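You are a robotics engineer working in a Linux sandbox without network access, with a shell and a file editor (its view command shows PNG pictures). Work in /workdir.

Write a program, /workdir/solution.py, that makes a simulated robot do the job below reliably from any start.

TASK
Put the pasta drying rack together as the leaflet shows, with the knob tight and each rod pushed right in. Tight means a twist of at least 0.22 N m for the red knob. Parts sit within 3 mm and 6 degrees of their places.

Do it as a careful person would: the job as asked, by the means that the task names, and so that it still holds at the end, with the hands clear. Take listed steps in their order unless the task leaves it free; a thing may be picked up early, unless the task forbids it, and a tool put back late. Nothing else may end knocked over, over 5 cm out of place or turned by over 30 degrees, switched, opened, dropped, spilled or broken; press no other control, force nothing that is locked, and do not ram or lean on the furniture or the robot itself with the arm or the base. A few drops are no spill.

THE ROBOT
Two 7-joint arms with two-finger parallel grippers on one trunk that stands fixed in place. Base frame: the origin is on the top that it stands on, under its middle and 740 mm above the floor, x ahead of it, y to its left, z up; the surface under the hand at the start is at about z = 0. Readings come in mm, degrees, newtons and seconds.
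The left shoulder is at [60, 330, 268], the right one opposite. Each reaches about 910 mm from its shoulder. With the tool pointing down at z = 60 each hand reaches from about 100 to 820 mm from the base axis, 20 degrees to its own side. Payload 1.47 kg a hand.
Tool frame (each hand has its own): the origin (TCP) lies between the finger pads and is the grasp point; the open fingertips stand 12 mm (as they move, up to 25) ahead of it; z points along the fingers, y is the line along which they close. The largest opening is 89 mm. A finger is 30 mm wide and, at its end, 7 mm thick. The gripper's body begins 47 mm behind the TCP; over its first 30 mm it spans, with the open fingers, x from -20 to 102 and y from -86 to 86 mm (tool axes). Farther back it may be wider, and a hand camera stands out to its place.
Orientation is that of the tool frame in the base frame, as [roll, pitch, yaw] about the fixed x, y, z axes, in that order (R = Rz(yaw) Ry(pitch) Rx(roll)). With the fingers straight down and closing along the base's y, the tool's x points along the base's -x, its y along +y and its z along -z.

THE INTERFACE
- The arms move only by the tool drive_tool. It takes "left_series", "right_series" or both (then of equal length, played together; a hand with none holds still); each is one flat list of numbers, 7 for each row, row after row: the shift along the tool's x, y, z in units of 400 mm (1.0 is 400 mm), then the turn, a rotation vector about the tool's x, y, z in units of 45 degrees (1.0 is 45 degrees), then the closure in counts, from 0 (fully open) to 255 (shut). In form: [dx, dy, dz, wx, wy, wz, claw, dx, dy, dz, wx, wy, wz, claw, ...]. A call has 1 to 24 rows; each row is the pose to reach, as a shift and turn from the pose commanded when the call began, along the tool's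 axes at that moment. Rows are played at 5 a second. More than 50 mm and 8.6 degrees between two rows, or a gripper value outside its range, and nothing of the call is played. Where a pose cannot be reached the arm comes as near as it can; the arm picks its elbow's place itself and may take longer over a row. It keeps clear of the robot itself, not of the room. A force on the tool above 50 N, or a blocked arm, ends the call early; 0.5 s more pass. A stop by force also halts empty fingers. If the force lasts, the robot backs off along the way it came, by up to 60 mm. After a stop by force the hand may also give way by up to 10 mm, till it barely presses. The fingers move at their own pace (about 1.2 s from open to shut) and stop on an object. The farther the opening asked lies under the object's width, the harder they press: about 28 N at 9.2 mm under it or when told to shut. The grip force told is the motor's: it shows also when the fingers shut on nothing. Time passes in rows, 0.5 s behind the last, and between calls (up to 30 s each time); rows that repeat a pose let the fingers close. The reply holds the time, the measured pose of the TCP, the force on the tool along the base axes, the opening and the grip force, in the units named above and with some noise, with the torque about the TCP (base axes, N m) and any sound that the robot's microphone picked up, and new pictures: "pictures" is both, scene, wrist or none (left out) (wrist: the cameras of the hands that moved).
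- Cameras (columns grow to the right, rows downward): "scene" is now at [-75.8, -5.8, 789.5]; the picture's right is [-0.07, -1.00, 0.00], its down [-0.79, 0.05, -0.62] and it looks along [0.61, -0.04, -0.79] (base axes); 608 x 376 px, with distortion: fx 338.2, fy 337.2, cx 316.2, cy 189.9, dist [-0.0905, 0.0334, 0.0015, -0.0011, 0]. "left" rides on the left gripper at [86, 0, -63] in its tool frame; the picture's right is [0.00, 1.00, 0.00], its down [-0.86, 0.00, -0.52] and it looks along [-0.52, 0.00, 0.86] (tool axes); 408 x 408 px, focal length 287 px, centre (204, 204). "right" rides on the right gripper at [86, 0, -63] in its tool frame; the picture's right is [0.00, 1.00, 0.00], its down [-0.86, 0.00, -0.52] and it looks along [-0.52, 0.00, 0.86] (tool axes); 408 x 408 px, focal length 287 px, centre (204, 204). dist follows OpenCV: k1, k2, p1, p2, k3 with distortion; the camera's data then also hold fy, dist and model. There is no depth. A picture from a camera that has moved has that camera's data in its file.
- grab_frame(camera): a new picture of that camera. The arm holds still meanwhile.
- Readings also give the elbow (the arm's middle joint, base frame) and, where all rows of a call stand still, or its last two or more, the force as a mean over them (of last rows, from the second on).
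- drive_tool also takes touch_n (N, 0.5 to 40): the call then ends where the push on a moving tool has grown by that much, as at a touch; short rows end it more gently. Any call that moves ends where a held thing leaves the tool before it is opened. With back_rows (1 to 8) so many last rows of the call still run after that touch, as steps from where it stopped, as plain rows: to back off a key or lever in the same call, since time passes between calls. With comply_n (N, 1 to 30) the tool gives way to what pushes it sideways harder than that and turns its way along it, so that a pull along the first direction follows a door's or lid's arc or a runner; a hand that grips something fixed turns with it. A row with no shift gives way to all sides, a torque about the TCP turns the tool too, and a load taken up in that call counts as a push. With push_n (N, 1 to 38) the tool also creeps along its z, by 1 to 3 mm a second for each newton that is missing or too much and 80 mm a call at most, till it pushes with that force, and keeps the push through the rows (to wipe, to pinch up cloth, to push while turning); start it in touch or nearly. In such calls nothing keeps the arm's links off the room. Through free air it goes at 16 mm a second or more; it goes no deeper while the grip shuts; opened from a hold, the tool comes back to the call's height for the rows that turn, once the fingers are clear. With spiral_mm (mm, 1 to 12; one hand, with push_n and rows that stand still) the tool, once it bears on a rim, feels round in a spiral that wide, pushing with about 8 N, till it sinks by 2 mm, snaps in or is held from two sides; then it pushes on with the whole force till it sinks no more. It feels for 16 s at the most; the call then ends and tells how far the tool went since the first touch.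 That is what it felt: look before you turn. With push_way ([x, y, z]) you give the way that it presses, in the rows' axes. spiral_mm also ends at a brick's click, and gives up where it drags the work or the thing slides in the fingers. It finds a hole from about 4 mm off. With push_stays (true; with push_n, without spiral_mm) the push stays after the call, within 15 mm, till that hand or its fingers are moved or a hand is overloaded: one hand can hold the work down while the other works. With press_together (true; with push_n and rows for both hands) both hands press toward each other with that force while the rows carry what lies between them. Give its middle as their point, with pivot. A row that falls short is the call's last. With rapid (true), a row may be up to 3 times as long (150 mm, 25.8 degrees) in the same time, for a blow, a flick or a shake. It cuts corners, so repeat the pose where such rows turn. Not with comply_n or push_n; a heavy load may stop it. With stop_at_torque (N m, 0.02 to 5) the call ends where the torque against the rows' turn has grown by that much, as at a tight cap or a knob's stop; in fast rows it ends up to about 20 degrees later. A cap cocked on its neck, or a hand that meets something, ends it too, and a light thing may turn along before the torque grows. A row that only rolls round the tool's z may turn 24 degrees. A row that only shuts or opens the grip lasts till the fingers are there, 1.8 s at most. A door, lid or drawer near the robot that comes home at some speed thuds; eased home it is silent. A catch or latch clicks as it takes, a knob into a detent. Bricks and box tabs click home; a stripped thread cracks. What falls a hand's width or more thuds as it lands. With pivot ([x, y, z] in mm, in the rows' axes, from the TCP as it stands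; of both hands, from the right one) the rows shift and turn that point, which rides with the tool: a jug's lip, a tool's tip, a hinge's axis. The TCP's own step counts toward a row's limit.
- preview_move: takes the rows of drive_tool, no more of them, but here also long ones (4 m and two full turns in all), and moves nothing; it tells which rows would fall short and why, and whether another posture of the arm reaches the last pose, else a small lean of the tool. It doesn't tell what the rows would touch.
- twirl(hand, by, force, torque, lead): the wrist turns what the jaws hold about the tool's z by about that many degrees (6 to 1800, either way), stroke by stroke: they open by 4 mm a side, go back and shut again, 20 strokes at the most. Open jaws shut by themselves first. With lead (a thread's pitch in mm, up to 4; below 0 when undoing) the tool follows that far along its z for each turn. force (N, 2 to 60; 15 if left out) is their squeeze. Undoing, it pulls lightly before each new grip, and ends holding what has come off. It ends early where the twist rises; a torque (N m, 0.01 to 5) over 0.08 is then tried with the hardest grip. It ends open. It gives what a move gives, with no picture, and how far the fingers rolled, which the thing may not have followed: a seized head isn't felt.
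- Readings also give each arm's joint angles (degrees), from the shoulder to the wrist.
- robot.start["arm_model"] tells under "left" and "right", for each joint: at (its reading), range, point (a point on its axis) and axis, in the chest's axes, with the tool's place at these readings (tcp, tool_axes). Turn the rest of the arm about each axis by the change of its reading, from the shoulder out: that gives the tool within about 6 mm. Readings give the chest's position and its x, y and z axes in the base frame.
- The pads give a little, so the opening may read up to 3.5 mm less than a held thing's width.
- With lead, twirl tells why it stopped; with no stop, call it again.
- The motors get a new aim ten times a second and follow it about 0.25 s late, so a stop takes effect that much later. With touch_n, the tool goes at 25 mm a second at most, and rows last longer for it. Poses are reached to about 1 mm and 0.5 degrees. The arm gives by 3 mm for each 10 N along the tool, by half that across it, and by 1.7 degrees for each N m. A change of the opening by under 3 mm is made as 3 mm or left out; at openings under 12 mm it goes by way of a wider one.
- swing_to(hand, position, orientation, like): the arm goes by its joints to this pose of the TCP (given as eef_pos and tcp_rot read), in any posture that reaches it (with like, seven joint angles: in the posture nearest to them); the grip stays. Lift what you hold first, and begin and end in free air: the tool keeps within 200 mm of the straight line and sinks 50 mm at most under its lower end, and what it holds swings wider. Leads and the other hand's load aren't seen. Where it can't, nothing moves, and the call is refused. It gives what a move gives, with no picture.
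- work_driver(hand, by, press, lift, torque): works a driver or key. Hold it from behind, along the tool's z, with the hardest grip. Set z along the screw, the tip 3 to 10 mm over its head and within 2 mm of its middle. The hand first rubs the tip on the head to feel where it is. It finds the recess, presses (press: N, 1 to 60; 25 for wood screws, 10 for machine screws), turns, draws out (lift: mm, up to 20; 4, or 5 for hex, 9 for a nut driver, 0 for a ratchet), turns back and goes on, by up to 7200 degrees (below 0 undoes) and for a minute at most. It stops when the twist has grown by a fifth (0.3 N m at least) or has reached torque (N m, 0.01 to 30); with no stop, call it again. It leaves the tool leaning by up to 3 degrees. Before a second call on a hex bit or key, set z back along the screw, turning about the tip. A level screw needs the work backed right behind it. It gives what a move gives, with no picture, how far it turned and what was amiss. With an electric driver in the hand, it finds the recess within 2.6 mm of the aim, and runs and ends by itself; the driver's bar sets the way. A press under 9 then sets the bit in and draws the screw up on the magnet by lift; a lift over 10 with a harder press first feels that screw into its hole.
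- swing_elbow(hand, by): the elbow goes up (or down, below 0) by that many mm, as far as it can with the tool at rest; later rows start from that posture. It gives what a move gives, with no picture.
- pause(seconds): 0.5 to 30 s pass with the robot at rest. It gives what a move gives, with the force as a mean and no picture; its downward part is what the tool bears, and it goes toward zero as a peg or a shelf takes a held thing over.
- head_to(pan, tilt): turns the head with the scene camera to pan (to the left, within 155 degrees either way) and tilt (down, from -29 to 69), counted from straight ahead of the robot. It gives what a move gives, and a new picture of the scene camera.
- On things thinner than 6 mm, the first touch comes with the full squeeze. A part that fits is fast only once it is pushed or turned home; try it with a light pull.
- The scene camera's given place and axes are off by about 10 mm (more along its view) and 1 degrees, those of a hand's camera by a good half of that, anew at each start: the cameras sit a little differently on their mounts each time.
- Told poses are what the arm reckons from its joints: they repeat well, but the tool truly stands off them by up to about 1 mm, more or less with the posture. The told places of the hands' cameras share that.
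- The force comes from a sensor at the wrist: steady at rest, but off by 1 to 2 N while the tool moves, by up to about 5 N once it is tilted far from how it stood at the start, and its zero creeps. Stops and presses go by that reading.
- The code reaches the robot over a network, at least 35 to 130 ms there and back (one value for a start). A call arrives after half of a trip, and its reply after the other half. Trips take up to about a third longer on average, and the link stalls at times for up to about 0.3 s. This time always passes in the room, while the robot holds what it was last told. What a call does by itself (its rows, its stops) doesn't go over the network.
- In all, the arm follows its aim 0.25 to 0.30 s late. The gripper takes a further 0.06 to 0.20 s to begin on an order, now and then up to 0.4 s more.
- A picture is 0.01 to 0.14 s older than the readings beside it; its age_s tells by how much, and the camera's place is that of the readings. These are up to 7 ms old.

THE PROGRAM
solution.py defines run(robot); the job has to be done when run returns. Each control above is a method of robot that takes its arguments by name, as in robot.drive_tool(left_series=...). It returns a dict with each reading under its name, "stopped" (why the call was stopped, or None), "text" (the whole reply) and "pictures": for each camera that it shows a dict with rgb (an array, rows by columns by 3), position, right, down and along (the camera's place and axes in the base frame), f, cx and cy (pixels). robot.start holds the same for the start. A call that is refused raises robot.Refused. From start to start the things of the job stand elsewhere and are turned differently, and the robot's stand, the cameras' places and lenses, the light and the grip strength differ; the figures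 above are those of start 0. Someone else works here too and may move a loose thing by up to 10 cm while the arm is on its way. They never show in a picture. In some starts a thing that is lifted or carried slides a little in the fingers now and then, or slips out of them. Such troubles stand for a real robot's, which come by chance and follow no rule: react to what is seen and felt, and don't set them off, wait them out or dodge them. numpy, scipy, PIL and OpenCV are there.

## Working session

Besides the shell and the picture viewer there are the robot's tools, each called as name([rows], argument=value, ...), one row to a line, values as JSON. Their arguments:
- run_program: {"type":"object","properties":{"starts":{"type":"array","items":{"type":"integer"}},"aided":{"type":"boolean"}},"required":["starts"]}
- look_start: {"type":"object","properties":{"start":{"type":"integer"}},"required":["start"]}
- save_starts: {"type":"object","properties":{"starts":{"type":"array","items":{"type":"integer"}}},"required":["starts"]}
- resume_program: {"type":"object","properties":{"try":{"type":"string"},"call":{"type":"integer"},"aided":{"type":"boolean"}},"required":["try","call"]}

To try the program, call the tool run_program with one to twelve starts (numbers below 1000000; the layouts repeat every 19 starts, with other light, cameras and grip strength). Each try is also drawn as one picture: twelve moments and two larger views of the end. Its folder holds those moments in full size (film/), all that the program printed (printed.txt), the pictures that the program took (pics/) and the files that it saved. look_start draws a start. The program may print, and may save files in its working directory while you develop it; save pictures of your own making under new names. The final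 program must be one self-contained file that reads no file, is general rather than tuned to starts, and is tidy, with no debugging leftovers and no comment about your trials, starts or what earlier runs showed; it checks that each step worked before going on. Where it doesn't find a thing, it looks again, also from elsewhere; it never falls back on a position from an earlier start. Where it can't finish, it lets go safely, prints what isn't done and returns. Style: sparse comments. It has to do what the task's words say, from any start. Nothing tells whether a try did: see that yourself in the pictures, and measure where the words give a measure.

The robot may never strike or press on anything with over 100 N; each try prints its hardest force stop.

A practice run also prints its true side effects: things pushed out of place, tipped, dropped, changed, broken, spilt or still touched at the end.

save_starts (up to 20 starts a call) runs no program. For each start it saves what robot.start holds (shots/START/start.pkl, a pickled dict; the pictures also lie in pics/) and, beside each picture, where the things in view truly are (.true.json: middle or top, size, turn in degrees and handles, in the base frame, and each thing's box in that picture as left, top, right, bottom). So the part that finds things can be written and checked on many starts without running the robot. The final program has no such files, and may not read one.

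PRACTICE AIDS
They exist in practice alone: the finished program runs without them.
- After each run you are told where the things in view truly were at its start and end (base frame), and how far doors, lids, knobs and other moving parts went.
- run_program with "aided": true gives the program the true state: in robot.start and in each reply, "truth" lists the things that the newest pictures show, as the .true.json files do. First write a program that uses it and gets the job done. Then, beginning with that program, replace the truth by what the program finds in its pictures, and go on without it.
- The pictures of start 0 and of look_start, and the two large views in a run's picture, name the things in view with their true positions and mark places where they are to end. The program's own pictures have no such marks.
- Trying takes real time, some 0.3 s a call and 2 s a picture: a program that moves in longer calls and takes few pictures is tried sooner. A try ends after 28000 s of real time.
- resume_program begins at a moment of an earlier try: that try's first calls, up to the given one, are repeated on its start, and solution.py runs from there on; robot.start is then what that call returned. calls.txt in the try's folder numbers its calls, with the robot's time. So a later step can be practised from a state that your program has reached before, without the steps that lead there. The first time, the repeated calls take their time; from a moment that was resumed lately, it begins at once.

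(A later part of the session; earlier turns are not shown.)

```bash
cd /workdir; cat src/j_build.py src/z_run.py
```

```text
# ---------------------------------------------------------------- the leaflet's steps

# Heights over the seat: where the part is clear of the rack, where its hole or tenon engages, where it is let go
# and up to where it counts as on. The play is how far it may sit off its seat.
Fit = namedtuple('Fit', 'part base seat clear entry drop proud play')
LOOSE, CLAMPED = (0.35, 0.35, 0.3, 0.2, 0.2, 2.5), (0.15, 0.15, 0.15, 0.05, 0.05, 0.5)
STACK = [
    Fit('arched foot', 'notched foot', turn(EZ, 90), 12, 12, 0, 2.5, (0.5, 0.5, 0.2, 0.1, 0.1, 1)),
    Fit('post', 'arched foot', shift(z=1), 23, 23, 0, 2.5, (0.4, 0.4, 0.3, 0.4, 0.4, 1.5)),
    Fit('pale hub', 'post', shift(z=160), 107.5, 91.3, 12, 2.5, LOOSE),
    Fit('collar', 'post', shift(z=198), 69.5, 53.3, 2, 2.5, LOOSE),
    Fit('dark hub', 'post', shift(z=214), 53.5, 37.3, 0, 2.5, LOOSE),
    Fit('washer', 'post', shift(z=252), 15.5, 15.5, 3.5, 2.5, LOOSE),
    Fit('knob', 'post', shift(z=254.5), 13, 13, 5, 9.5, (0.3, 0.3, 4, 0.5, 0.5, 3))]
# Where the rods belong, opposite ones in turn.
BORES = [(hub, turn(EZ, first + 90 * k) @ shift(HUB_R - BORE_DEPTH + ROD_HALF, 0, BORE_Z) @ turn(EY, 90))
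         for hub, first in FIRST_BORE.items() for k in (0, 2, 1, 3)]
# A rod has play in its bore: it droops, and may stand askew or proud.
PIVOT = shift(z=-65)
DROOP = PIVOT @ turn(EY, 2.1) @ inv(PIVOT)
NEAR_BORE, IN_BORE = (1.5, 1.5, 3, 2.5, 1, 0.01), (0.4, 0.3, 3, 1.0, 0.5, 0.01)
PROUD, ASKEW = 1.7, 0.7
# The knob is spun down till it takes the first twist; a last turn goes on to the second, or till the fingers slip.
TWIST, FIRM = 0.3, 0.45


def off_seat(rod):
    """How far a rod's middle stands from its seat: down, sideways and out."""
    return (inv(rod.seat) @ rod.place)[:3, 3]


class Builder(Handler):
    """Puts the rack together."""

    def __init__(self, robot):
        super().__init__(robot)
        self.done, self.filled = set(), {}

    def choose_site(self):
        """Where on the table the crossed feet have most room, near the middle of both arms' reach."""
        foot = self.parts['notched foot']
        things = [b for b in self.bodies if b is not foot and b not in self.trays]
        points = np.concatenate([apply(b.T, b.shape.skin) for b in things])
        tree = cKDTree(points[points[:, 2] < 60, :2])
        rim = np.array([(x, y, 0) for x in np.linspace(-110, 110, 9) for y in (-22, 0, 22)])
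        rim = np.r_[rim, apply(turn(EZ, 90), rim)]
        centres = apply(self.leaflet.T, [(x, y, 0) for x in range(160, 280, 6) for y in range(-240, 240, 3)]) * [1, 1, 0]
        best = []
        for yaw in range(0, 90, 3):
            points = centres[:, None] + apply(turn(EZ, yaw), rim)
            free = tree.query(points[..., :2], distance_upper_bound=60)[0] - 15
            for tray in self.trays:
                free = np.minimum(free, (np.abs(apply(inv(tray.T), points)[..., :2]) - TRAY_HALF).max(-1))
            cost = 8 * np.exp(-free.min(1) / 6) + np.linalg.norm(centres - (475, 30, 0), axis=1) / 60
            best.append((cost.min(), upright(*centres[cost.argmin()], yaw)))
        note('site', min(best, key=lambda b: b[0])[1][:2, 3], heading(min(best, key=lambda b: b[0])[1][:3, 0]), min(b[0] for b in best))  #DEV
        return min(best, key=lambda b: b[0])[1]

    def set_foot(self):
        foot, site = self.parts['notched foot'], self.choose_site()
        places = [site @ spin for spin in spins(4)]
        arm = self.take(self.either_arm(foot), places, 45 * EZ)
        self.put_down(arm, places)
        foot.T = upright(*foot.T[:2, 3], 0, heading(foot.T[:3, 0]))
        score = locate([self.look(arm.hand)], foot, (2, 2, 0.5, 0.05, 0.05, 2), self.bodies, tries=600)
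        note(f' foot {score:.2f}', foot.T[:3, 3])  #DEV
        if score < 0.5:
            raise self.lose(foot)
        foot.seat, foot.play = np.eye(4), (1.5, 1.5, 0.3, 0.05, 0.05, 1)

    def sits(self, step):
        part = self.parts[step.part]
        off = inv(self.parts[step.base].T @ step.seat) @ part.T
        return not part.hand and np.hypot(*off[:2, 3]) < 2.5 and abs(off[2, 3]) < step.proud and lean(off) < 4

    def lower_on(self, step):
        """Sets a part on its base from above."""
        part, base = self.parts[step.part], self.parts[step.base]
        seats = [step.seat @ twin for twin in part.twins]
        arm = self.take(self.either_arm(part), [shift(z=step.drop) @ base.T @ s for s in seats], (step.clear + 40 - step.drop) * EZ)
        k, track = self.bring(arm, [base.T @ s for s in seats], (step.clear + 40, step.clear + 6, step.drop))

        def lifted(height):
            return shift(z=height) @ base.T @ seats[k] @ turn(EZ, twist)

        def height():
            return (part.at(self.tools) - lifted(0))[2, 3]

        def sinks():
            for _ in range(3):
                arm.slide((step.drop - 1.5 - height()) * EZ, 2.5, touch_n=4)
                note(' down', bool(self.state['stopped']), gap(part.at(self.tools), lifted(0)), arm.force)  #DEV
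                if height() < step.drop + 5.5:
                    return True
            if height() < step.entry - 20:
                return True
            arm.slide((step.clear + 6 - height()) * EZ, 5)
            return False

        mouth, aide, earlier = apply(base.T @ step.seat, (0, 0, step.entry + 5)), arm.other, []
        blur = self.watch(aide, mouth, track)
        for attempt, twist in enumerate((0, 0, 2, -2)):
            if attempt or blur > 0.35:
                earlier = [self.look(aide.hand)]
                self.watch(aide, mouth, track, also=[aide.T])
            self.line_up(arm, lambda: lifted(step.clear + 6), earlier)
            if self.feel_in(arm, lifted(step.entry), (0, 0, 0), min(6, step.entry - step.drop - 4.5), 0.6, 3, 6) and sinks():
                break
        else:
            raise Failed(f'the {part.name} does not go on')
        arm.let_go()
        if step.part != 'knob':
            part.T = lifted(0)
        if self.measure(self.both(arm), {part: (1, 1, 3, 2, 2, 3)})[part].share < 0.36:
            raise self.lose(part)

    def fit_part(self, number):
        step = STACK[number]
        part, base = self.parts[step.part], self.parts[step.base]
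        part.aim = base, step.seat, step.clear
        if part.at(self.tools)[2, 2] < -0.6:
            raise self.tip_over(part)
        if not self.sits(step):
            self.lower_on(step)
        note(' off', gap(inv(base.T @ step.seat) @ part.T, np.eye(4)))  #DEV
        if not self.sits(step):
            raise self.lose(part)
        part.mount(base, min((step.seat @ twin for twin in part.twins), key=lambda s: apart(base.T @ s, part.T)[1]))
        part.play = step.play

    def tighten(self):
        """One hand holds the pale hub while the other screws the knob down."""
        knob, post = self.parts['knob'], self.parts['post']
        arm = min(self.arms.values(), key=lambda a: a.distance(knob) + 100 * (a.hand == 'left'))

        def tools():
            return [post.T @ shift(z=knob.place[2, 3]) @ pinch((0, 0, 20), yaw, 0, 9, 34, 46).T for yaw in range(0, 360, 20)]

        arm.open_to(56)
        options = arm.postures([[T @ shift(z=-HOVER), T] for T in tools()], np.zeros(18), arm.room(skip=self.rack, other=[]), 5, 0.3)
        options.sort(key=lambda option: option[0] + abs(option[2][0][6]) / 40)
        k, _, helps = self.team_up(arm, options, SIDE_HOLDS, [g.cost for g in SIDE_HOLDS], [self.parts['pale hub']], range(0, 360, 30))
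        self.take_hold(arm.other, helps, SIDE_HOLDS, self.look(arm.hand))
        self.measure(self.both(arm))
        if arm.drive(tools()[k], 5, touch_n=4):
            arm.let_go()
            raise Failed('the knob could not be gripped')
        arm.settle(tools()[k], EZ)
        arm.open_to(46)
        for _ in range(8):
            stopped = self.call('twirl', hand=arm.hand, by=900, force=15, torque=TWIST, lead=1.0)['stopped'] or ''
            note(' twirl', stopped, self.state.get('fingers rolled'), f'{(arm.T - tools()[k])[2, 3]:.1f}', arm.width, arm.force)  #DEV
            if 'rose to the torque' in stopped:
                arm.open_to(0)
                arm.drive(arm.T @ turn(EZ, 66), turn_step=3, stop_at_torque=FIRM)
                note(' firm', self.state['stopped'], arm.read('ft_torque'), arm.read('finger_force'))  #DEV
                break
        arm.let_go()
        views, knob.place = self.both(arm), knob.seat
        locate(views, knob, knob.play, self.bodies)
        self.measure(views)
        note(' knob', gap(knob.place, knob.seat))  #DEV
        arm.other.let_go(-HOVER * arm.other.T[:3, 2])
        if 'rose to the torque' not in stopped or (knob.place - knob.seat)[2, 3] > 3:
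            raise Failed('the knob does not get tight')
        knob.play = LOOSE

    def fix_stack(self):
        """Measures how the hubs ended up turned. The tight knob now keeps all that is on the post in place."""
        views = self.find_rack()
        for name in FIRST_BORE:
            locate(views, self.parts[name], (0.3, 0.3, 0.3, 0.2, 0.2, 4), self.bodies, [(0.5, 0.1)] * len(views), 300)
            note(f' {name}', gap(self.parts[name].place, self.parts[name].seat))  #DEV
        self.measure(views)
        for part in self.rack[2:]:
            part.seat = part.place
        for part in self.rack[3:]:
            part.play = CLAMPED

    def rod_choices(self):
        """The arm that is nearer to the rods leaves the other those it can reach. Either may take one that has fallen."""
        loose = [rod for rod in self.rods if rod.seat is None]
        far = max(self.arms.values(), key=lambda a: a.distance(loose[0]))
        loose.sort(key=far.distance)
        fallen = [choice for rod in loose if rod.origin is not None for choice in self.either_arm(rod)]
        return list(dict.fromkeys([(far, loose[0]), (far.other, loose[-1]), *fallen]))

    def insert(self, hub, bore):
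        """One hand holds the rack by its top while the other slides a rod into the bore."""
        post, seats, out = self.parts['post'], [bore @ spin for spin in spins(12)], (hub.T @ bore)[:3, 2]
        arm = self.take(self.rod_choices(), [hub.T @ s for s in seats], 55 * out)
        rod, aide, mouth = arm.load, arm.other, apply(hub.T @ bore, (0, 0, -50))
        rod.aim = hub, bore @ DROOP, BORE_DEPTH - 6
        tools = [hub.T @ s @ inv(rod.T) for s in seats]
        routes = [[shift(*55 * out) @ T, shift(*28 * out) @ T, T, T @ shift(z=-50)] for T in tools]
        options = arm.postures(routes, [1.5 * (1 + T[2, 2]) for T in tools], arm.room(gripper_balls(24, 10), other=[]), 5, 0.3)
        if not options:
            raise self.put_back(arm)
        costs = [g.cost for g in TOP_HOLDS] + 2 * np.log(self.blurs(aide, [post.T @ g.T for g in TOP_HOLDS], options[0][2], mouth, out))
        k, track, helps = self.team_up(arm, options, TOP_HOLDS, costs, [*self.rack, *self.filled.values(), rod])
        self.watch(aide, mouth, track, out, [post.T @ TOP_HOLDS[helps[0][1]].T])
        views = self.both(arm)
        self.check_load(arm, views)
        self.measure(views, {rod: IN_HAND})
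        self.take_hold(aide, helps, TOP_HOLDS, views[1])

        def drawn(length):
            return hub.T @ seats[k] @ shift(z=length)

        def proud():
            return (inv(drawn(0)) @ rod.at(self.tools))[2, 3]

        def sinks():
            for push in (4, 8, 12):
                stopped = arm.slide(-(max(proud(), 0) + 9) * out, 1.4, touch_n=push)
                felt = proud()  #DEV
                self.measure(self.both(arm), {rod: IN_HAND})
                note(f' in {bool(stopped)} felt {felt:.1f}', apply(inv(drawn(0)) @ rod.at(self.tools), (0, 0, -ROD_HALF)) + ROD_HALF * EZ, arm.force)  #DEV
                if stopped and proud() < 2:
                    return True
            if proud() < BORE_DEPTH / 3:
                return True
            arm.slide((BORE_DEPTH + 10 - proud()) * out, 5)
            return False

        for _ in range(3):
            self.line_up(arm, lambda: drawn(BORE_DEPTH + 7), views[1:])
            if self.feel_in(arm, drawn(BORE_DEPTH), (0, 0, -ROD_HALF), 12, 1.3, 6, 3) and sinks():
                break
        else:
            raise Failed('a rod does not go in')
        place = bore @ DROOP @ shift(z=max(proud(), 0))
        arm.drive(hub.T @ bore @ DROOP @ inv(hub.T @ bore) @ arm.T, 1.5, touch_n=3)
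        note(' drooped', bool(self.state['stopped']), arm.force)  #DEV
        arm.let_go()
        rod.T = hub.T @ place
        score = locate(self.both(arm), rod, (2, 2, 1.5, 1, 1, 1.5), self.bodies, [(1, 0.15)] * 2, 600)
        note(f' rod {score:.2f}')  #DEV
        aide.let_go()
        if score < 0.4:
            raise self.lose(rod)
        return rod

    def fit_rod(self, number):
        hub, bore = self.parts[BORES[number][0]], BORES[number][1]
        tips = {rod: apply(inv(hub.T @ bore) @ rod.T, (0, 0, -ROD_HALF)) + ROD_HALF * EZ for rod in self.rods if not rod.hand}
        rod = next((r for r, tip in tips.items() if np.hypot(*tip[:2]) < 4 and abs(tip[2]) < BORE_DEPTH - 4), None) or self.insert(hub, bore)
        rod.mount(hub, bore @ DROOP, PIVOT)
        note(' sits', gap(inv(bore) @ rod.place, np.eye(4)))  #DEV
        self.filled[number] = rod

    def pressing(self, rod):
        """The way out along a rod, the slant of the push, and tool poses with the edge of the shut fingers at its end.

        Pushed straight, a drooping rod wedges; so the push also carries its end towards the bore's axis."""
        bore, end = rod.base.T @ rod.seat @ inv(DROOP), apply(rod.T, ROD_HALF * EZ)
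        out = unit(bore[:3, 2] * [1, 1, 0])
        slant = out + np.cross(out, np.cross(end - bore[:3, 3], out)) / 12
        poses = [shift(*end) @ turn(out, roll) @ grip(15 * out, heading(out) + side, 0, 14, 0, 0).T
                 for side in (0, 180) for roll in (0, 25, -25)]
        return out, slant, poses

    def press_home(self, pair):
        """Both hands push two opposite rods to the bottom of their bores at once."""
        arms, ends, outs, ways = list(self.arms.values()), {}, {}, {}

        def options(arm, rod, other):
            out, slant, poses = self.pressing(rod)
            routes = [[shift(*(20 * out + 45 * EZ)) @ T, shift(*8 * slant) @ T, shift(*-10 * slant) @ T] for T in poses]
            return arm.postures(routes, [0, 1, 1] * 2, arm.room(gripper_balls(0), [rod], other), 5, 0.3)

        def cost(rods):
            return sum(min((option[0] for option in options(arm, rod, [])), default=99) for arm, rod in zip(arms, rods))

        for arm, rod, other in zip(arms, min(pair, pair[::-1], key=cost), ([], None)):
            outs[arm], slant, poses = self.pressing(rod)
            ways[arm] = -(18 + off_seat(rod)[2]) * slant
            arm.open_to(0)
            ends[arm] = shift(*8 * slant) @ poses[arm.follow(options(arm, rod, other), alone=other is not None)[1]]
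        if any(arm.drive(ends[arm], 5, touch_n=4) for arm in arms):
            raise Failed('the way to the end of a rod is blocked')
        stopped = self.slide_both(ways, 1.4, touch_n=6)
        span = sum(apply(arm.T, (0, 0, finger_tip(0) - 14)) @ outs[arm] for arm in arms)
        note(f' pressed {bool(stopped)} span {span:.1f}', [a.force for a in arms])  #DEV
        pressed(self, pair, outs)  #DEV
        self.slide_both({arm: 20 * out for arm, out in outs.items()}, 4)
        self.slide_both({arm: 45 * EZ for arm in arms}, 15)
        for arm in arms:
            arm.open_to(OPEN)
        if not stopped or span > 2 * (HUB_R - BORE_DEPTH + 2 * ROD_HALF + 15) + 5:
            raise Failed('two rods do not go right in')

    def straighten(self, rod, views):
        """Closes two fingers round the rod's end, just short of a grip, which swings it into the middle of its play."""
        def tools():
            return [rod.base.T @ rod.seat @ g.T for g in FORKS]

        routes, fork = [[T @ shift(z=-45), T] for T in tools()], FORKS[0]
        plans = [(arm, arm.postures(routes, [g.cost for g in FORKS], arm.room(gripper_balls(fork.opening), [rod], []), 5, 0.3))
                 for arm in self.arms.values()]
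        arm, options = min(plans, key=lambda plan: plan[1][0][0] if plan[1] else np.inf)
        arm.open_to(fork.opening)
        k = arm.follow(options, alone=True)[1]
        self.measure([self.look(arm.hand), *views], dict.fromkeys(self.rods, IN_BORE))
        note(f' straighten {rod.name} {arm.hand} {k}', off_seat(rod))  #DEV
        if not arm.drive(tools()[k], 5, touch_n=3):
            arm.settle(tools()[k], -arm.T[:3, 2])
            arm.open_to(fork.width)
        note('  fork', self.state['stopped'], arm.width, arm.force)  #DEV
        arm.let_go()

    def see_rods(self):
        """Measures the rack and its rods. One that is gone from its bore has to be put in again. Returns the views from above."""
        views, spot = self.find_rack(), apply(self.rack[0].T, (0, 0, 200))
        for arm in self.arms.values():
            views += self.look_at(arm, spot, 290, around(self.ahead - arm.chain.side * 80), (12, 22, 32))
        self.measure(views)
        for number, rod in self.filled.items():
            if locate(views, rod, NEAR_BORE, self.bodies, [(0.5, 0.1)] * len(views), 1000) < 0.4:
                rod.place, rod.base, rod.seat = rod.T, None, None
                self.done.remove((self.fit_rod, number))
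                del self.filled[number]
                raise self.lose(rod)
        self.measure(views, dict.fromkeys(self.rods, IN_BORE))
        note(' final proud', np.array([off_seat(rod)[2] for rod in self.filled.values()]), 'askew', np.array([off_seat(rod)[1] for rod in self.filled.values()]))  #DEV
        true_rods(self, views)  #DEV
        return views[-2:]

    def inspect(self):
        """Pushes in the rods that stand proud and straightens those that stand askew. A second round mends what is left."""
        views = self.see_rods()
        for leeway in (ASKEW, 2 * ASKEW):
            for k in range(0, len(BORES), 2):
                pair = self.filled[k], self.filled[k + 1]
                if max(off_seat(rod)[2] for rod in pair) > PROUD + self.dither / 8:
                    self.press_home(pair)
                    views = self.see_rods()
            askew = [rod for rod in self.rods if abs(off_seat(rod)[1]) > leeway]
            for rod in askew:
                with suppress(Failed):
                    self.straighten(rod, views)
            if askew:
                views = self.see_rods()
        if max(off_seat(rod)[2] for rod in self.rods) > PROUD + 1:
            raise Failed('a rod is not right in')

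    def pending(self):
        """The steps that are not done, in the leaflet's order: name, and method with arguments."""
        steps = [('finding the parts', (self.survey,)), ('placing the notched foot', (self.set_foot,))]
        steps += [(f'fitting the {step.part}', (self.fit_part, k)) for k, step in enumerate(STACK)]
        steps += [('tightening the knob', (self.tighten,)), ('finding the bores', (self.fix_stack,))]
        steps += [(f'putting in rod {k + 1}', (self.fit_rod, k)) for k in range(len(BORES))]
        steps.append(('making sure that all rods are right in', (self.inspect,)))
        return [step for step in steps if step[1] not in self.done]

    def build(self):
        """Does the steps in turn. After a mishap it looks round and tries again, a little differently."""
        mishaps, troubled = Counter(), False
        while self.pending():
            name, step = self.pending()[0]
            self.dither = 1.5 * mishaps[name]
            begin(self, name)  #DEV
            try:
                if (self.survey,) in self.done and (troubled or not set(self.parts.values()) <= set(self.bodies)):
                    self.recover()
                troubled = False
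                step[0](*step[1:])
                self.done.add(step)
            except (Failed, self.robot.Refused):
                mishap_note(self)  #DEV
                mishaps[name] += 1
                troubled = True
                if mishaps[name] > 6:
                    raise

    def clear_away(self):
        """Sets down what is still held and takes both hands away from the rack."""
        troubles, self.dither = (Failed, self.robot.Refused), 0.0
        for arm in self.arms.values():
            with suppress(*troubles):
                if not arm.load and arm.claw == 255:
                    arm.let_go()
        for arm in self.arms.values():
            with suppress(*troubles):
                if arm.load:
                    self.put_back(arm)
            with suppress(*troubles):
                if arm.load:
                    arm.slide(-arm.T[2, 3] * EZ, 5, touch_n=3)
                    arm.let_go()
            with suppress(*troubles):
                arm.park()
def run(robot):
    job = Builder(robot)
    job = dev_job(job)  #DEV
    try:
        job.build()
        print('The rack is together, with the knob tight and all eight rods pushed in.')
    except (Failed, robot.Refused) as reason:
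        print(f'Stopped, because {reason}. Not done: {", ".join(name for name, _ in job.pending())}.')
    finally:
        job.clear_away()
```

```bash
cd /workdir; cat src/f_parts.py src/g_grasp.py
```

```text
# ---------------------------------------------------------------- finding the parts

class Part(Body):
    """A part of the rack. Its rests are the ways it may lie: (pose on the floor, period of yaw, doubt in its lean).

    It looks the same when turned by one of its twins, or turned over by one of its flips.
    Its aim is the base and seat that it is meant for, and how far out of that seat it can stick."""

    def __init__(self, name, shape, colour, rests, twins, grasps, flips=()):
        super().__init__(name, shape)
        self.colour, self.rests, self.twins, self.grasps = colour, rests, twins, grasps
        self.flips = [np.eye(4), *flips]
        self.slender = name == 'post' or name.startswith('rod')
        self.play = self.origin = self.held_width = self.aim = None


def resting(shape, R=np.eye(4), period=360, lean_doubt=1.0, lift=0.0):
    skin = apply(R, shape.skin)
    return shift(*-apply(R, shape.middle)[:2], lift - skin[:, 2].min()) @ R, period, lean_doubt


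def spins(n):
    return [turn(EZ, 360 * k / n) for k in range(n)]


def make_parts():
    side, parts = turn(EY, 90), []
    for name in ('notched foot', 'arched foot'):
        s = foot_shape(name == 'notched foot')
        rests = [resting(s, period=180, lean_doubt=lean_doubt, lift=lift) for lean_doubt, lift in ((1, 0), (4, 4), (8, 16))]
        parts.append(Part(name, s, 'pale', rests, spins(2), foot_grasps()))
    s = post_shape()
    rests = [resting(s, side, lift=9), resting(s, side, lean_doubt=3), resting(s, side, lean_doubt=8, lift=14)]
    parts.append(Part('post', s, 'pale', rests, spins(4), post_grasps()))
    for name, first_bore in FIRST_BORE.items():
        s = hub_shape(first_bore)
        rests = [resting(s, period=90, lean_doubt=10), resting(s, side, lean_doubt=8), resting(s, turn(EY, 180), 90, 10)]
        parts.append(Part(name, s, name[:4], rests, spins(4), hub_grasps()))
    s = collar_shape()
    rests = [resting(s, period=90, lean_doubt=3), resting(s, turn(EY, 30), lean_doubt=10),
             resting(s, turn(EY, 30) @ turn(EZ, 45), lean_doubt=10), resting(s, side, 180, 20)]
    parts.append(Part('collar', s, 'red', rests, spins(4), collar_grasps(), [shift(z=COLLAR_H) @ turn(EX, 180)]))
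    s = washer_shape()
    rests = [resting(s, period=1, lift=8), resting(s, period=1, lean_doubt=8)]
    parts.append(Part('washer', s, 'pale', rests, spins(12), washer_grasps()))
    s = knob_shape()
    rests = [resting(s, period=1, lean_doubt=2), resting(s, turn(EY, 70), lean_doubt=12), resting(s, turn(EY, 180), 1, 15)]
    parts.append(Part('knob', s, 'red', rests, spins(12), knob_grasps()))
    s = rod_shape()
    rests = [resting(s, side, 180, lean_doubt, lift) for lean_doubt, lift in ((1, 12), (3, 0), (7, 8), (8, 22))]
    parts += [Part(f'rod {k + 1}', s, 'pale', rests, spins(12), rod_grasps(), [turn(EX, 180)]) for k in range(8)]
    return parts


def colour_of(views, body, scenery, casts):
    """Redness counts against each camera's cast, which is how red it shows pale wood."""
    tints = [(view.hand, view.tint(body, scenery)) for view in views]
    tints = [tint - (casts.get(hand, tint[0]), 0) for hand, tint in tints if tint is not None]
    if not tints:
        return None
    red, light = np.median(tints, 0)
    return 'red' if red > 0.36 else 'dark' if light - 1.5 * red < -0.52 else 'pale'


def best_views(views, body, scenery, n):
    """The views that show most of the body, and largest."""
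    middle = apply(body.T, body.shape.middle)
    worth = [view.edges(body, scenery)[2].sum() / np.linalg.norm(view.camera[:3, 3] - middle) for view in views]
    return [views[k] for k in np.argsort(worth)[::-1][:n] if worth[k] > 0.3 * max(worth)]


def overlaps(body, others):
    points = apply(body.T, body.shape.middle + 0.6 * (body.shape.skin[::7] - body.shape.middle))
    for other in others:
        if other is not body and not other.hand:
            local = apply(inv(other.T), points)
            inside = sum((local @ faces[:, :3].T - faces[:, 3]).max(1) < 0 for faces in other.shape.solids)
            if (inside > 0).mean() > 0.3:
                return True
    return False


def runs_on(views, part, scenery):
    """Whether the edges go on past a slender part's ends, as those of a tray or the leaflet do."""
    if not part.slender:
        return False
    T, shown = part.T, []
    for k in (-1, 1, 0):
        part.T = T @ shift(z=k * part.shape.radius)
        share, visible = support(views, part, scenery)
        shown.append(np.array([share, share * visible]))
    return any((beyond > 0.72 * shown[2]).all() for beyond in shown[:2])


def search(part, views, ground, scenery, casts, slack=(0.7, 0.12), keep=8, sure=0.74, least=0.6):
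    """Looks for the part all over the ground. Sets its pose and returns the support, or 0 if it isn't there."""
    old, best, others = part.T, (least, None), [b for b in scenery if b is not part]
    for rest, period, lean_doubt in part.rests:
        for _, part.T in ground.scan(part.shape, rest, period, keep):
            near = best_views(views, part, others, 3)
            if overlaps(part, others) or colour_of(near, part, others, casts) != part.colour:
                continue
            slide = 2 + lean_doubt / 4
            doubt = (slide, slide, slide, lean_doubt, lean_doubt, 3 + lean_doubt)
            score = locate(near, part, doubt, others, [slack] * len(near), int(200 * lean_doubt))
            if score > best[0] and not overlaps(part, others) and not runs_on(near, part, others):
                best = score, part.T
            if best[0] > sure:
                break
        if best[0] > sure:
            break
    part.T = old if best[1] is None else best[1]
    return 0 if best[1] is None else best[0]
# ---------------------------------------------------------------- grasps

# A part's grasps come in kinds, by opening and width; later kinds serve where the earlier ones don't.
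Grasp = namedtuple('Grasp', 'T width opening cost grazing', defaults=[False])


def grip(point, yaw, pitch, beyond, width, opening, cost=0.0):
    """A grasp with the fingertips beyond a point of the part. The camera's side heads along yaw and is raised by pitch."""
    T = shift(*point) @ turn(EZ, yaw) @ turn(EY, -pitch) @ turn(EX, 180) @ shift(z=beyond - finger_tip(width))
    return Grasp(T, width, opening, cost)


def pinch(point, yaw, pitch, below, width, opening, cost=0.0):
    """A grip from above that ends `below` the point. Pitched, it reaches there with the fingers' lower corners."""
    cos, sin = np.cos(np.radians(pitch)), abs(np.sin(np.radians(pitch)))
    tips = apply(turn(EZ, yaw), (np.sign(pitch) * cos * (15 - 2.5 / max(sin, 1 / 6)), 0, 15 * sin - below))
    return grip(point + tips, yaw, pitch, 0, width, opening, cost + abs(pitch) / 12)


def grazing(point, yaw, pitch, below, width, opening, cost=0.0):
    """A pinch for a thin part that has fallen: the fingers go on down till they touch what it lies on."""
    return pinch(point, yaw, pitch, below, width, opening, cost + 6)._replace(grazing=True)


def sideways(point, pitches, width, opening):
    """Grasps for a round part that has tipped over."""
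    return [grip(point, yaw, k * pitch, 8, width, opening, 4 + pitch / 12) for yaw in range(0, 360, 30) for pitch in pitches for k in (1, -1)]


def upturned(height, below, width, opening):
    """Grasps for a round part that stands on its head, slanted so that it can be laid on its side."""
    grasps = [pinch((0, 0, -height), yaw, pitch, below, width, opening) for yaw in range(0, 360, 45) for pitch in (45, -45, 30, -30)]
    return [g._replace(T=turn(EX, 180) @ g.T) for g in grasps]


def foot_grasps():
    """Beside the notch, with the camera over the hole."""
    return [pinch((44 * k, 0, 12), 90 + 90 * k, pitch, 8, 44, 62) for k in (1, -1) for pitch in (0, 15, -15, 30, -30)]


def post_grasps():
    """Across two flats of the shaft, slanted so that the post can be stood up."""
    grasps = []
    for height, beyond, opening, toll in ((32, 11, 36, 0), (32, 4, 30, 2), (60, 4, 30, 3)):
        for slant, cost in ((45, 0), (55, 0.3), (65, 1), (80, 3), (100, 5), (120, 6)):
            grasps += [grip((0, 0, POST_SHOULDER + height), yaw, k * slant, beyond, 15.2, opening, cost + toll + (k < 0))
                       for yaw in range(0, 360, 90) for k in (1, -1)]
    return grasps


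def hub_grasps():
    grasps = [pinch((0, 0, 32), yaw, pitch, 5, 34, 56, pitch != 0) for yaw in range(0, 360, 15) for pitch in (0, 25, -25, 40, -40, 48, -48)]
    grasps += [pinch((0, 0, 13), yaw, pitch, 9, 72, OPEN, 4) for yaw in range(0, 360, 30) for pitch in (0, 25, -25, 45, -45)]
    return grasps + sideways((0, 0, 13), (70, 115), 72, OPEN) + upturned(13, 9, 72, OPEN)


def collar_grasps():
    grasps = [pinch((0, 0, 8), yaw, pitch, 5, 34, 56) for yaw in range(0, 360, 15) for pitch in (0, 15, -15, 30, -30, 45)]
    return grasps + sideways((0, 0, 16), (70,), 34, 56)


def washer_grasps():
    grasps = [pinch((0, 0, 0), yaw, pitch, 3, 34, 52) for yaw in range(0, 360, 20) for pitch in (0, 15, -15, 30, -30, 42, -42)]
    return grasps + [grazing((0, 0, 1), yaw, pitch, -1, 34, 44) for yaw in range(0, 360, 30) for pitch in (0, 20, -20, 40)]


def knob_grasps():
    grasps = [pinch((0, 0, 20), yaw, pitch, 9, 34, 56, 2 * (pitch != 0)) for yaw in range(0, 360, 30) for pitch in (0, 25, -25, 45, -45)]
    return grasps + sideways((0, 0, 21), (70, 115), 34, 56) + upturned(20, 8, 34, 56)


def rod_grasps():
    """For a rod that lies with its x down: on the half that stays outside, short of the rail, or wherever there is room."""
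    grasps = [pinch((16 - pitch / 3, 0, 0), 0, pitch, 9, 10, 26) for pitch in (0, -20, 20)]
    grasps += [grazing((x, 0, 0), yaw, pitch, 2.5, 10, 22, abs(x - 16) / 15)
               for x in (0, 16, 35, 58) for yaw in (0, 180) for pitch in (0, 20, -20, 40, -40, 60)]
    grasps += [g._replace(T=turn(EX, roll) @ g.T, opening=18) for g in grasps[3:] for roll in (0, 25, -25, 50, -50)]
    return [g._replace(T=turn(EY, -90) @ g.T) for g in grasps]


# The other hand's holds on the rack, in the post's frame: on the pale hub's rim, or over knob, washer and boss.
SIDE_HOLDS = [grip((0, 0, POST_SHOULDER + 13), yaw, pitch, 14, 72, OPEN, cost)
              for yaw in range(0, 360, 20) for pitch, cost in ((85, 0), (70, 0.3), (-85, 0), (-70, 0.3))]
TOP_HOLDS = [grip((0, 0, 258), yaw, pitch, beyond, 34, 56, abs(pitch) / 60)
             for yaw in range(0, 360, 30) for pitch, beyond in ((0, 15), (25, 9.5), (-25, 9.5), (-45, 6))]
# Round the outer end of a rod in its bore.
FORKS = [g._replace(T=turn(EY, -90) @ g.T) for g in (pinch((56, 0, 0), yaw, pitch, 9, 11, 32) for yaw in (0, 180) for pitch in (0, 20, -20, 40))]
```

```bash
cd /workdir; cat src/e_arm.py
```

```text
# ---------------------------------------------------------------- the arms

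OPEN = 88.8
HAND_CAMERA = shift(86.2, 0, -63.5) @ turn(EY, -31.2) @ turn(EZ, 90)
HAND_LENS = {'f': 287.0, 'cx': 204, 'cy': 204, 'rgb': np.empty((408, 408, 0))}


def gripper_balls(width, closing_to=None):
    """Balls (x, y, z, radius) in the tool frame. The fingertips advance as they close."""
    tip, balls = finger_tip(width if closing_to is None else closing_to), []
    for k in (1, -1):
        balls += [(x, k * (width / 2 + 3.5), tip - z, 4.5) for x in (-11, -4, 4, 11) for z in (4.5, 12)]
        balls += [(x, k * (width / 2 + 7), tip - z, 8) for x in (-7.5, 7.5) for z in (21, 33)]
        balls += [(0, k * (width / 2 + 14), tip - 52, 17), (0, k * (width / 2 + 20), -68, 22)]
        balls += [(0, k * 18, -69, 22), (11, k * 28, -58, 11), (-11, k * 28, -58, 11), (0, k * 14, -108, 42)]
    camera, back = [(86, 0, -74, 24), (64, 0, -104, 18)], [(-45, 0, -92, 18), (-45, 0, -109, 18), (0, 46, -180, 14)]
    return np.array(balls + [(0, 0, -69, 22), (0, 0, -145, 42)] + camera + back)


class Arm:
    def __init__(self, cell, hand):
        self.cell, self.hand = cell, hand
        self.chain = Chain(cell.state, hand)
        self.claw, self.trail = 0, []

    def read(self, name):
        return np.array(self.cell.state[f'{self.hand}_{name}'], float)

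    @property
    def T(self):
        return pose(Rotation.from_euler('xyz', self.read('tcp_rot'), degrees=True).as_matrix(), self.read('eef_pos'))

    @property
    def q(self):
        return self.read('joint angles')

    @property
    def width(self):
        return float(self.read('width'))

    @property
    def force(self):
        return self.read('contact_force')

    @property
    def other(self):
        return self.cell.arms[HANDS[self.hand == 'left']]

    @property
    def load(self):
        return next((b for b in self.cell.bodies if b.hand == self.hand), None)

    def distance(self, body):
        return np.linalg.norm(body.T[:3, 3] - self.chain.shoulder)

    # -------- room to move

    def balls(self, q, tool=None):
        """Centres (posture, ball, xyz) and radii of the arm and of the balls that its tool carries."""
        L = self.chain.links(q)
        links = L[:, self.chain.balls[:, 0].astype(int)]
        arm = np.einsum('nkij,kj->nki', links[..., :3, :3], self.chain.balls[:, 1:4]) + links[..., :3, 3]
        tool = gripper_balls(self.width) if tool is None else tool
        T = L[:, 6] @ self.chain.tool
        hand = tool[:, :3] @ T[:, :3, :3].transpose(0, 2, 1) + T[:, None, :3, 3]
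        return np.concatenate([arm, hand], 1), np.r_[self.chain.balls[:, 4], tool[:, 3]]

    def laden(self):
        """The balls of the gripper and of what it holds."""
        tool = gripper_balls(self.width)
        if self.load is None:
            return tool
        points = apply(self.load.T, self.load.shape.skin)
        points = points[np.unique(np.round(points / 9), axis=0, return_index=True)[1]]
        return np.r_[tool, np.c_[points, np.full(len(points), 2.0)]]

    def room(self, tool=None, skip=(), other=None, floor=0.0):
        """A function that gives each posture's least distance from the things, the table and the other arm.

        The other arm counts in the postures `other`; by default, as it stands."""
        tools, tool = self.cell.tools, self.laden() if tool is None else tool
        things = [b for b in self.cell.bodies if b.hand != self.hand and b not in skip and not (b.hand and other is not None)]
        tree = cKDTree(np.concatenate([apply(b.at(tools), b.shape.skin) for b in things] + [FIXTURES]))
        far = np.array([[0, 0, 1e4, 0]])
        for q in [self.other.q] if other is None else other:
            centres, radii = self.other.balls(q, None if self.other.load in skip else self.other.laden())
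            far = np.r_[far, np.c_[centres[0], radii]]

        def clearance(q):
            centres, radii = self.balls(q, tool)
            radii[:len(self.chain.balls)] += 10
            free = np.minimum(tree.query(centres, distance_upper_bound=120)[0], centres[..., 2] - floor) - radii
            robot = np.array([(cdist(c, far[:, :3]) - far[:, 3]).min(1) for c in centres]) - radii
            return np.minimum(np.minimum(free, robot - 12).min(1), 50)
        return clearance

    def seeds(self, T):
        chain = self.chain
        aim = -chain.side * heading(T[:3, 3] - 200 * T[:3, 2] - chain.shoulder)
        shapes = [(0, 15, 0), (70, -25, -60), (120, -45, -95), (-25, 35, 30), (25, 30, -35)]
        if self.cell.dither:
            shapes += [(a, -60 if abs(a) > 90 else 30, -a) for a in self.cell.rng.uniform(-175, 175, 8)]
        return np.array([self.q] + [(aim + a, b, c, 105, 0, 70, 0) for a, b, c in shapes])

    def postures(self, routes, costs, clearance, margin=8.0, travel=1.0):
        """For routes (lists of tool poses) the postures that follow them: (cost, route number, postures), best first."""
        routes = np.array(routes)
        q = np.concatenate([self.seeds(route[0]) for route in routes])
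        number = np.repeat(np.arange(len(routes)), len(q) // len(routes))
        q = self.chain.solve(routes[number, 0], q, 14, True)[0]
        track, free = np.zeros((len(q), 0, 7)), np.full(len(q), 50.0)
        for k in range(routes.shape[1]):
            q, good = self.chain.solve(routes[number, k], q, 14)
            good &= self.chain.slack(q) > 7
            if good.any():
                free[good] = np.minimum(free[good], clearance(q[good]))
            good &= free > margin
            track = np.concatenate([track, q[:, None]], 1)[good]
            q, number, free = q[good], number[good], free[good]
            if not good.any():
                return []
        strain = self.chain.strain(track.reshape(-1, 7)).reshape(len(q), -1).max(1)
        costs = costs + self.cell.rng.uniform(0, self.cell.dither, len(routes))
        cost = costs[number] + strain + 6 / (free - margin + 3)
        wrist = routes[number, 0] @ [0, 0, -200, 1]
        cost += np.maximum(80 - self.chain.side * wrist[:, 1], 0) / 60
        cost += travel * np.linalg.norm((track[:, 0] - self.q) * JOINT_WEIGHT, axis=1) / 150
        return [(cost[k], number[k], track[k]) for k in np.argsort(cost)]

    def path(self, goal, clearance, berth, effort):
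        """Postures that lead to the goal by straight swings of the joints, or None. Grows a tree from each end."""
        ends = np.array([self.q, goal])
        end_room = clearance(ends)
        if end_room[1] < -2:
            return None

        def advance(a, b):
            centres = self.balls(np.linspace(a, b, 5))[0]
            q = np.linspace(a, b, int(np.linalg.norm(np.diff(centres, axis=0), axis=2).sum(0).max() / 10) + 3)
            away = np.linalg.norm((q[:, None] - ends) * JOINT_WEIGHT, axis=2)
            need = np.minimum((end_room - 1.5 + 0.5 * away).min(1), berth)
            for k in range(0, len(q), 16):
                blocked = clearance(q[k:k + 16]) < need[k:k + 16]
                if blocked.any():
                    return q[max(k + blocked.argmax() - 3, 0)]
            return b

        rng, hints = np.random.default_rng(effort), [goal]
        for back, up in ((0, 80), (0, 160), (100, 40), (80, 240)):
            for q, T in zip(ends, self.chain.tcp(ends)):
                raised, good = self.chain.solve(shift(*(back * unit((self.chain.shoulder - T[:3, 3]) * [1, 1, 0]) + up * EZ)) @ T, q)
                hints += list(raised[good])
        hints += self.trail[:-9:-1]
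        trees = [[[ends[0]]], [[ends[1]]]]
        for n in range(effort):
            tips = np.array([way[-1] for tree in trees for way in tree])
            target = hints[n // 2] if n < 2 * len(hints) else tips[rng.integers(len(tips))] + rng.normal(size=7) * rng.uniform(5, 40)
            target = np.clip(target, self.chain.low + 5, self.chain.high - 5)
            for tree in trees[::(-1) ** n]:
                way = min(tree, key=lambda w: np.linalg.norm((w[-1] - target) * JOINT_WEIGHT))
                target = advance(way[-1], target)
                tree.append(way + [target])
            if np.array_equal(trees[0][-1][-1], trees[1][-1][-1]):
                return self.tidy(trees[0][-1] + trees[1][-1][::-1], lambda a, b: np.array_equal(advance(a, b), b))[1:]
        return None

    def tidy(self, way, clear):
        """Drops the postures that the way does not need. With a load, bends it by trial to where that is safer."""
        short, rng = way[:1], np.random.default_rng(0)
        while len(way) > 1:
            way = way[next(k for k in range(len(way) - 1, 0, -1) if k == 1 or clear(way[0], way[k])):]
            short.append(way[0])
        for _ in range(10 if self.load else 0):
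            trials = []
            for a in rng.integers(len(short) - 1, size=60):
                b = min(a + rng.integers(1, 3), len(short) - 1)
                via = short[a + 1] + rng.uniform(0, 0.8) * (short[rng.choice([a, b])] - short[a + 1])
                via = np.clip(via + rng.normal(size=7) * rng.uniform(2, 15) / JOINT_WEIGHT, self.chain.low + 8, self.chain.high - 8)
                trials.append((self.toll([*short[:a + 1], via, *short[b:]]), a, via, b))
            for toll, a, via, b in sorted(trials, key=lambda trial: trial[0])[:12]:
                if toll < self.toll(short) - 0.1 and clear(short[a], via) and clear(via, short[b]):
                    short[a + 1:b] = [via]
                    break
        return short

    def toll(self, way):
        """What it costs to carry the load through these postures: more if it passes high, or near the table's edge."""
        q = np.linspace(way[:-1], way[1:], 8, axis=1).reshape(-1, 7)
        places = self.chain.tcp(q)[:, :3] @ self.load.T @ [*self.load.shape.middle, 1]
        steps = np.linalg.norm(np.diff(places, axis=0), axis=1) + np.abs(np.diff(q, axis=0)).max(1)
        heights = np.maximum(places[1:, 2], 0)
        falls = np.exp(-self.cell.to_edge(places[1:]) / (20 + 0.3 * heights))
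        return steps @ (heights / 80000 + np.minimum(falls, 3) / 60) + 0.3 * len(way)

    # -------- moving

    def check_hold(self):
        part = self.load
        if part and abs(self.width - part.held_width + 1.5) > 4:
            part.T, part.hand = part.at(self.cell.tools), None
            raise self.cell.lose(part)

    def act(self, name, **arguments):
        """Makes a move. Returns why it stopped short, if it did."""
        stopped = self.cell.call(name, **arguments)['stopped']
        self.check_hold()
        return stopped

    def swing(self, goal):
        """One straight swing of the joints, halved where the tool would stray too far for a single call."""
        places = self.chain.tcp(np.linspace(self.q, goal, 9))[:, :3, 3]
        stray = np.linalg.norm(places - np.linspace(places[0], places[-1], 9), axis=1).max()
        if stray > 130 or places[:, 2].min() < min(places[0, 2], places[-1, 2]) - 30:
            self.swing((self.q + goal) / 2)
            return self.swing(goal)
        self.trail.append(self.q)
        T = self.chain.tcp(goal)[0]
        angles = Rotation.from_matrix(T[:3, :3]).as_euler('xyz', degrees=True)
        stopped = self.act('swing_to', hand=self.hand, position=T[:3, 3].tolist(), orientation=angles.tolist(), like=goal.tolist())
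        if stopped:
            raise Failed(f'the {self.hand} arm was stopped: {stopped}')

    def back_off(self):
        """Draws the tool straight out of a narrow place, by the way that leaves it most room."""
        clearance, T = self.room(floor=TRAY_Z), self.T
        now = clearance(self.q[None])[0]
        if now > 22:
            return
        ways = [unit(EZ * up - T[:3, 2] * back) * length for length in (40, 80, 120) for up, back in ((1, 0), (1, 1), (0, 1))]
        q, good = self.chain.solve(np.array([shift(*(s * way)) @ T for way in ways for s in np.linspace(0.1, 1, 10)]), np.tile(self.q, (90, 1)))
        free = np.where(good, clearance(q), -99).reshape(len(ways), -1)
        worth = np.minimum(free[:, -1], 26) + 4 * np.minimum(free.min(1) - now + 1, 0) - np.linalg.norm(ways, axis=1) / 100
        if worth.max() > now:
            self.drive(shift(*ways[worth.argmax()]) @ T, 15)

    def edge_towards(self, goal):
        """Where a swing is refused: drives the tool a third of that way, as far as the arm stays clear."""
        clearance = self.room(floor=TRAY_Z)
        need = min(clearance(self.q[None])[0] - 1.5, 22)
        for T in self.chain.tcp(np.linspace(self.q, goal, 19)[1:7]):
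            q, good = self.chain.solve(T, self.q)
            if not good[0] or self.chain.slack(q)[0] < 7 or clearance(q)[0] < need or self.drive(T):
                break

    def detour(self, goal):
        way = self.path(goal, self.room(floor=TRAY_Z), 22, 70)
        return 20 if way is None else self.toll([self.q, *way])

    def follow(self, options, alone=False):
        """Swings to the start of the best option that there is a way to, and returns it. Alone, it may send the other arm away."""
        if options:
            if alone:
                self.make_room(options[0][2])
            self.back_off()
        if self.load:
            options = sorted(options[:5], key=lambda option: option[0] + self.detour(option[2][0])) + options[5:]
        for option, *search in [(o, 22, 70) for o in options[:4]] + [(o, 13, 500) for o in options[:1] + options[4:21:8]]:
            if alone:
                self.make_room(option[2])
            way = self.path(option[2][0], self.room(floor=TRAY_Z), *search)
            if way is not None:
                try:
                    for q in way:
                        self.swing(q)
                    return option
                except self.cell.robot.Refused:
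                    self.edge_towards(q)
        raise Failed(f'the {self.hand} arm finds no way')

    def go(self, poses, costs, margin=20.0, other=None):
        """Swings to the best of these tool poses."""
        return self.follow(self.postures([[T] for T in poses], costs, self.room(other=other), margin))

    def park(self):
        places = [self.chain.shoulder + (x, self.chain.side * y, z) for x, y, z in ((340, 90, 130), (380, 0, 200), (300, 170, 100))]
        if min(np.linalg.norm(self.T[:3, 3] - p) for p in places) > 20:
            poses = [from_above(*p, yaw) for p in places for yaw in range(0, 360, 45)]
            self.go(poses, np.arange(len(poses)) // 8)

    def make_room(self, track):
        """Parks the other arm if it stands near these postures."""
        if self.room(skip=self.cell.bodies, floor=-100)(track).min() < 30:
            self.other.park()

    def row(self, goal):
        d = gap(inv(self.T) @ goal, np.eye(4))
        return np.r_[d[:3] / 400, d[3:] / 45]

    def series(self, rows):
        return {f'{self.hand}_series': [float(v) for row in rows for v in (*row, self.claw)]}

    def play(self, rows, **options):
        return self.act('drive_tool', **self.series(rows), **options)

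    def drive(self, goal, step=25.0, turn_step=7.0, **options):
        """Moves the tool straight to the goal."""
        for _ in range(12):
            distance, angle = apart(goal, self.T)
            n = int(max(distance / step, angle / turn_step)) + 1
            stopped = self.play(np.linspace(0, self.row(goal), n + 1)[1:25], **options)
            if stopped or n <= 24:
                return stopped
        return 'it does not get there'

    def slide(self, way, step=25.0, **options):
        return self.drive(shift(*way) @ self.T, step, **options)

    def slide_clear(self, ways):
        """Slides the tool along one of the ways as far as it is clear. Earlier ways are preferred."""
        clearance = self.room(floor=TRAY_Z)
        need, q, steps = min(clearance(self.q[None])[0] - 1.5, 14), np.tile(self.q, (len(ways), 1)), np.zeros(len(ways))
        for k in range(25):
            q, good = self.chain.solve(np.array([shift(*way * (k + 1) / 25) @ self.T for way in ways]), q)
            steps += (steps == k) & good & (self.chain.slack(q) > 10) & (clearance(q) > need)
        best = (steps - 3 * np.arange(len(ways))).argmax()
        self.slide(ways[best] * steps[best] / 25)

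    def settle(self, goal, back, point=(0, 0, 0), within=0.3):
        """Brings a point of the tool exactly to its place at the goal.

        The arm ignores steps under a millimetre, so each try comes in afresh from the side `back`."""
        if apart(goal, self.T)[0] > 15 or apart(goal, self.T)[1] > 4:
            self.drive(goal, 12, 4)
        for _ in range(5):
            miss = apply(goal, point) - apply(self.T, point)
            if np.linalg.norm(np.cross(miss, back)) < within and abs(miss @ back) < 1 and apart(goal, self.T)[1] < 0.6:
                break
            self.play([self.row(shift(*3 * back) @ goal), self.row(goal)])

    def open_to(self, width):
        self.claw = int(round(np.clip(255 * (1 - width / OPEN), 0, 255)))
        self.play(np.zeros((2, 6)))

    def let_go(self, way=None):
        """Opens the fingers a little and draws them away, by default straight back."""
        part = self.load
        if part:
            part.T, part.hand = part.at(self.cell.tools), None
        self.open_to(self.width + 14)
        self.slide(-50 * self.T[:3, 2] if way is None else way, 10, touch_n=8)


JOINT_WEIGHT = np.array([1.0, 1.3, 0.8, 1.0, 0.6, 0.6, 0.35])
# In plan: the head's mast, and a fence before the wall and the sideboard at the table's right end.
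FENCE = [(x, y) for x in (-60, 0, 60) for y in (-50, 50)] + [
    p for ends in (((-300, -430), (-70, -430)), ((-30, -470), (-30, -690)), ((-30, -690), (420, -690))) for p in np.linspace(*ends, 14)]
FIXTURES = np.array([(x, y, z) for x, y in FENCE for z in range(0, 900, 30)], float)


class Cell:
    """The robot, its last readings and what is known of the things. Dither varies the arms' choices on a retry."""

    def __init__(self, robot):
        self.robot, self.state, self.bodies = robot, dict(robot.start), []
        self.arms = {hand: Arm(self, hand) for hand in HANDS}
        self.mounts = {hand: HAND_CAMERA for hand in HANDS}
        self.rng, self.dither = np.random.default_rng(0), 0.0

    def call(self, name, **arguments):
        reply = getattr(self.robot, name)(**arguments)
        self.state.update(reply)
        return reply

    @property
    def tools(self):
        return {hand: arm.T for hand, arm in self.arms.items()}

    def lose(self, part):
        """Notes that the part has to be looked for, and gives the exception that says so."""
        self.bodies.remove(part)
        return Failed(f'the {part.name} is not where it should be')

    def slide_both(self, ways, step, **options):
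        """Shifts both tools at once (arm: way)."""
        n = min(int(max(np.linalg.norm(way) for way in ways.values()) / step) + 1, 24)
        for arm, way in ways.items():
            options.update(arm.series(np.linspace(0, arm.row(shift(*way) @ arm.T), n + 1)[1:]))
        return self.call('drive_tool', **options)['stopped']

    def screens(self, hand, tools, links=True):
        """What of the robot may hide things from this hand's camera: fingers, and balls for the rest."""
        balls = []
        for arm in self.arms.values():
            if arm.hand != hand:
                gripper = gripper_balls(arm.width)
                centres, radii = arm.balls(arm.q, gripper[:0])
                balls += list(np.c_[centres[0], radii]) * links
                balls += [ball for ball in np.c_[apply(tools[arm.hand], gripper[:, :3]), gripper[:, 3]] if ball[3] > 17.5]
        return [(finger_shape(arm.width), tools[arm.hand]) for arm in self.arms.values()], balls

    def view(self, picture, hand=None):
        if hand:
            camera = self.tools[hand] @ self.mounts[hand]
        else:
            axes = Rotation.from_matrix(np.column_stack([picture[k] for k in ('right', 'down', 'along')]))
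            camera = pose(axes.as_matrix(), picture['position'])
        return View(picture, camera, hand, self.tools, *self.screens(hand, self.tools))

    def look(self, camera):
        picture = self.call('grab_frame', camera=camera)['pictures'][camera]
        return self.view(picture, camera if camera in HANDS else None)


def gaze(target, distance, azimuth, tilt, roll=0.0):
    """The tool pose whose camera looks at the target, heading along azimuth and tilted up from straight down."""
    camera = shift(*target) @ turn(EZ, azimuth) @ turn(EY, 180 - tilt) @ turn(EZ, 90 + roll) @ shift(z=-distance)
    return camera @ inv(HAND_CAMERA)


def from_above(x, y, z, yaw):
    """The tool pointing down, its camera looking towards the heading yaw."""
    return upright(x, y, z, yaw) @ turn(EY, 180)
```

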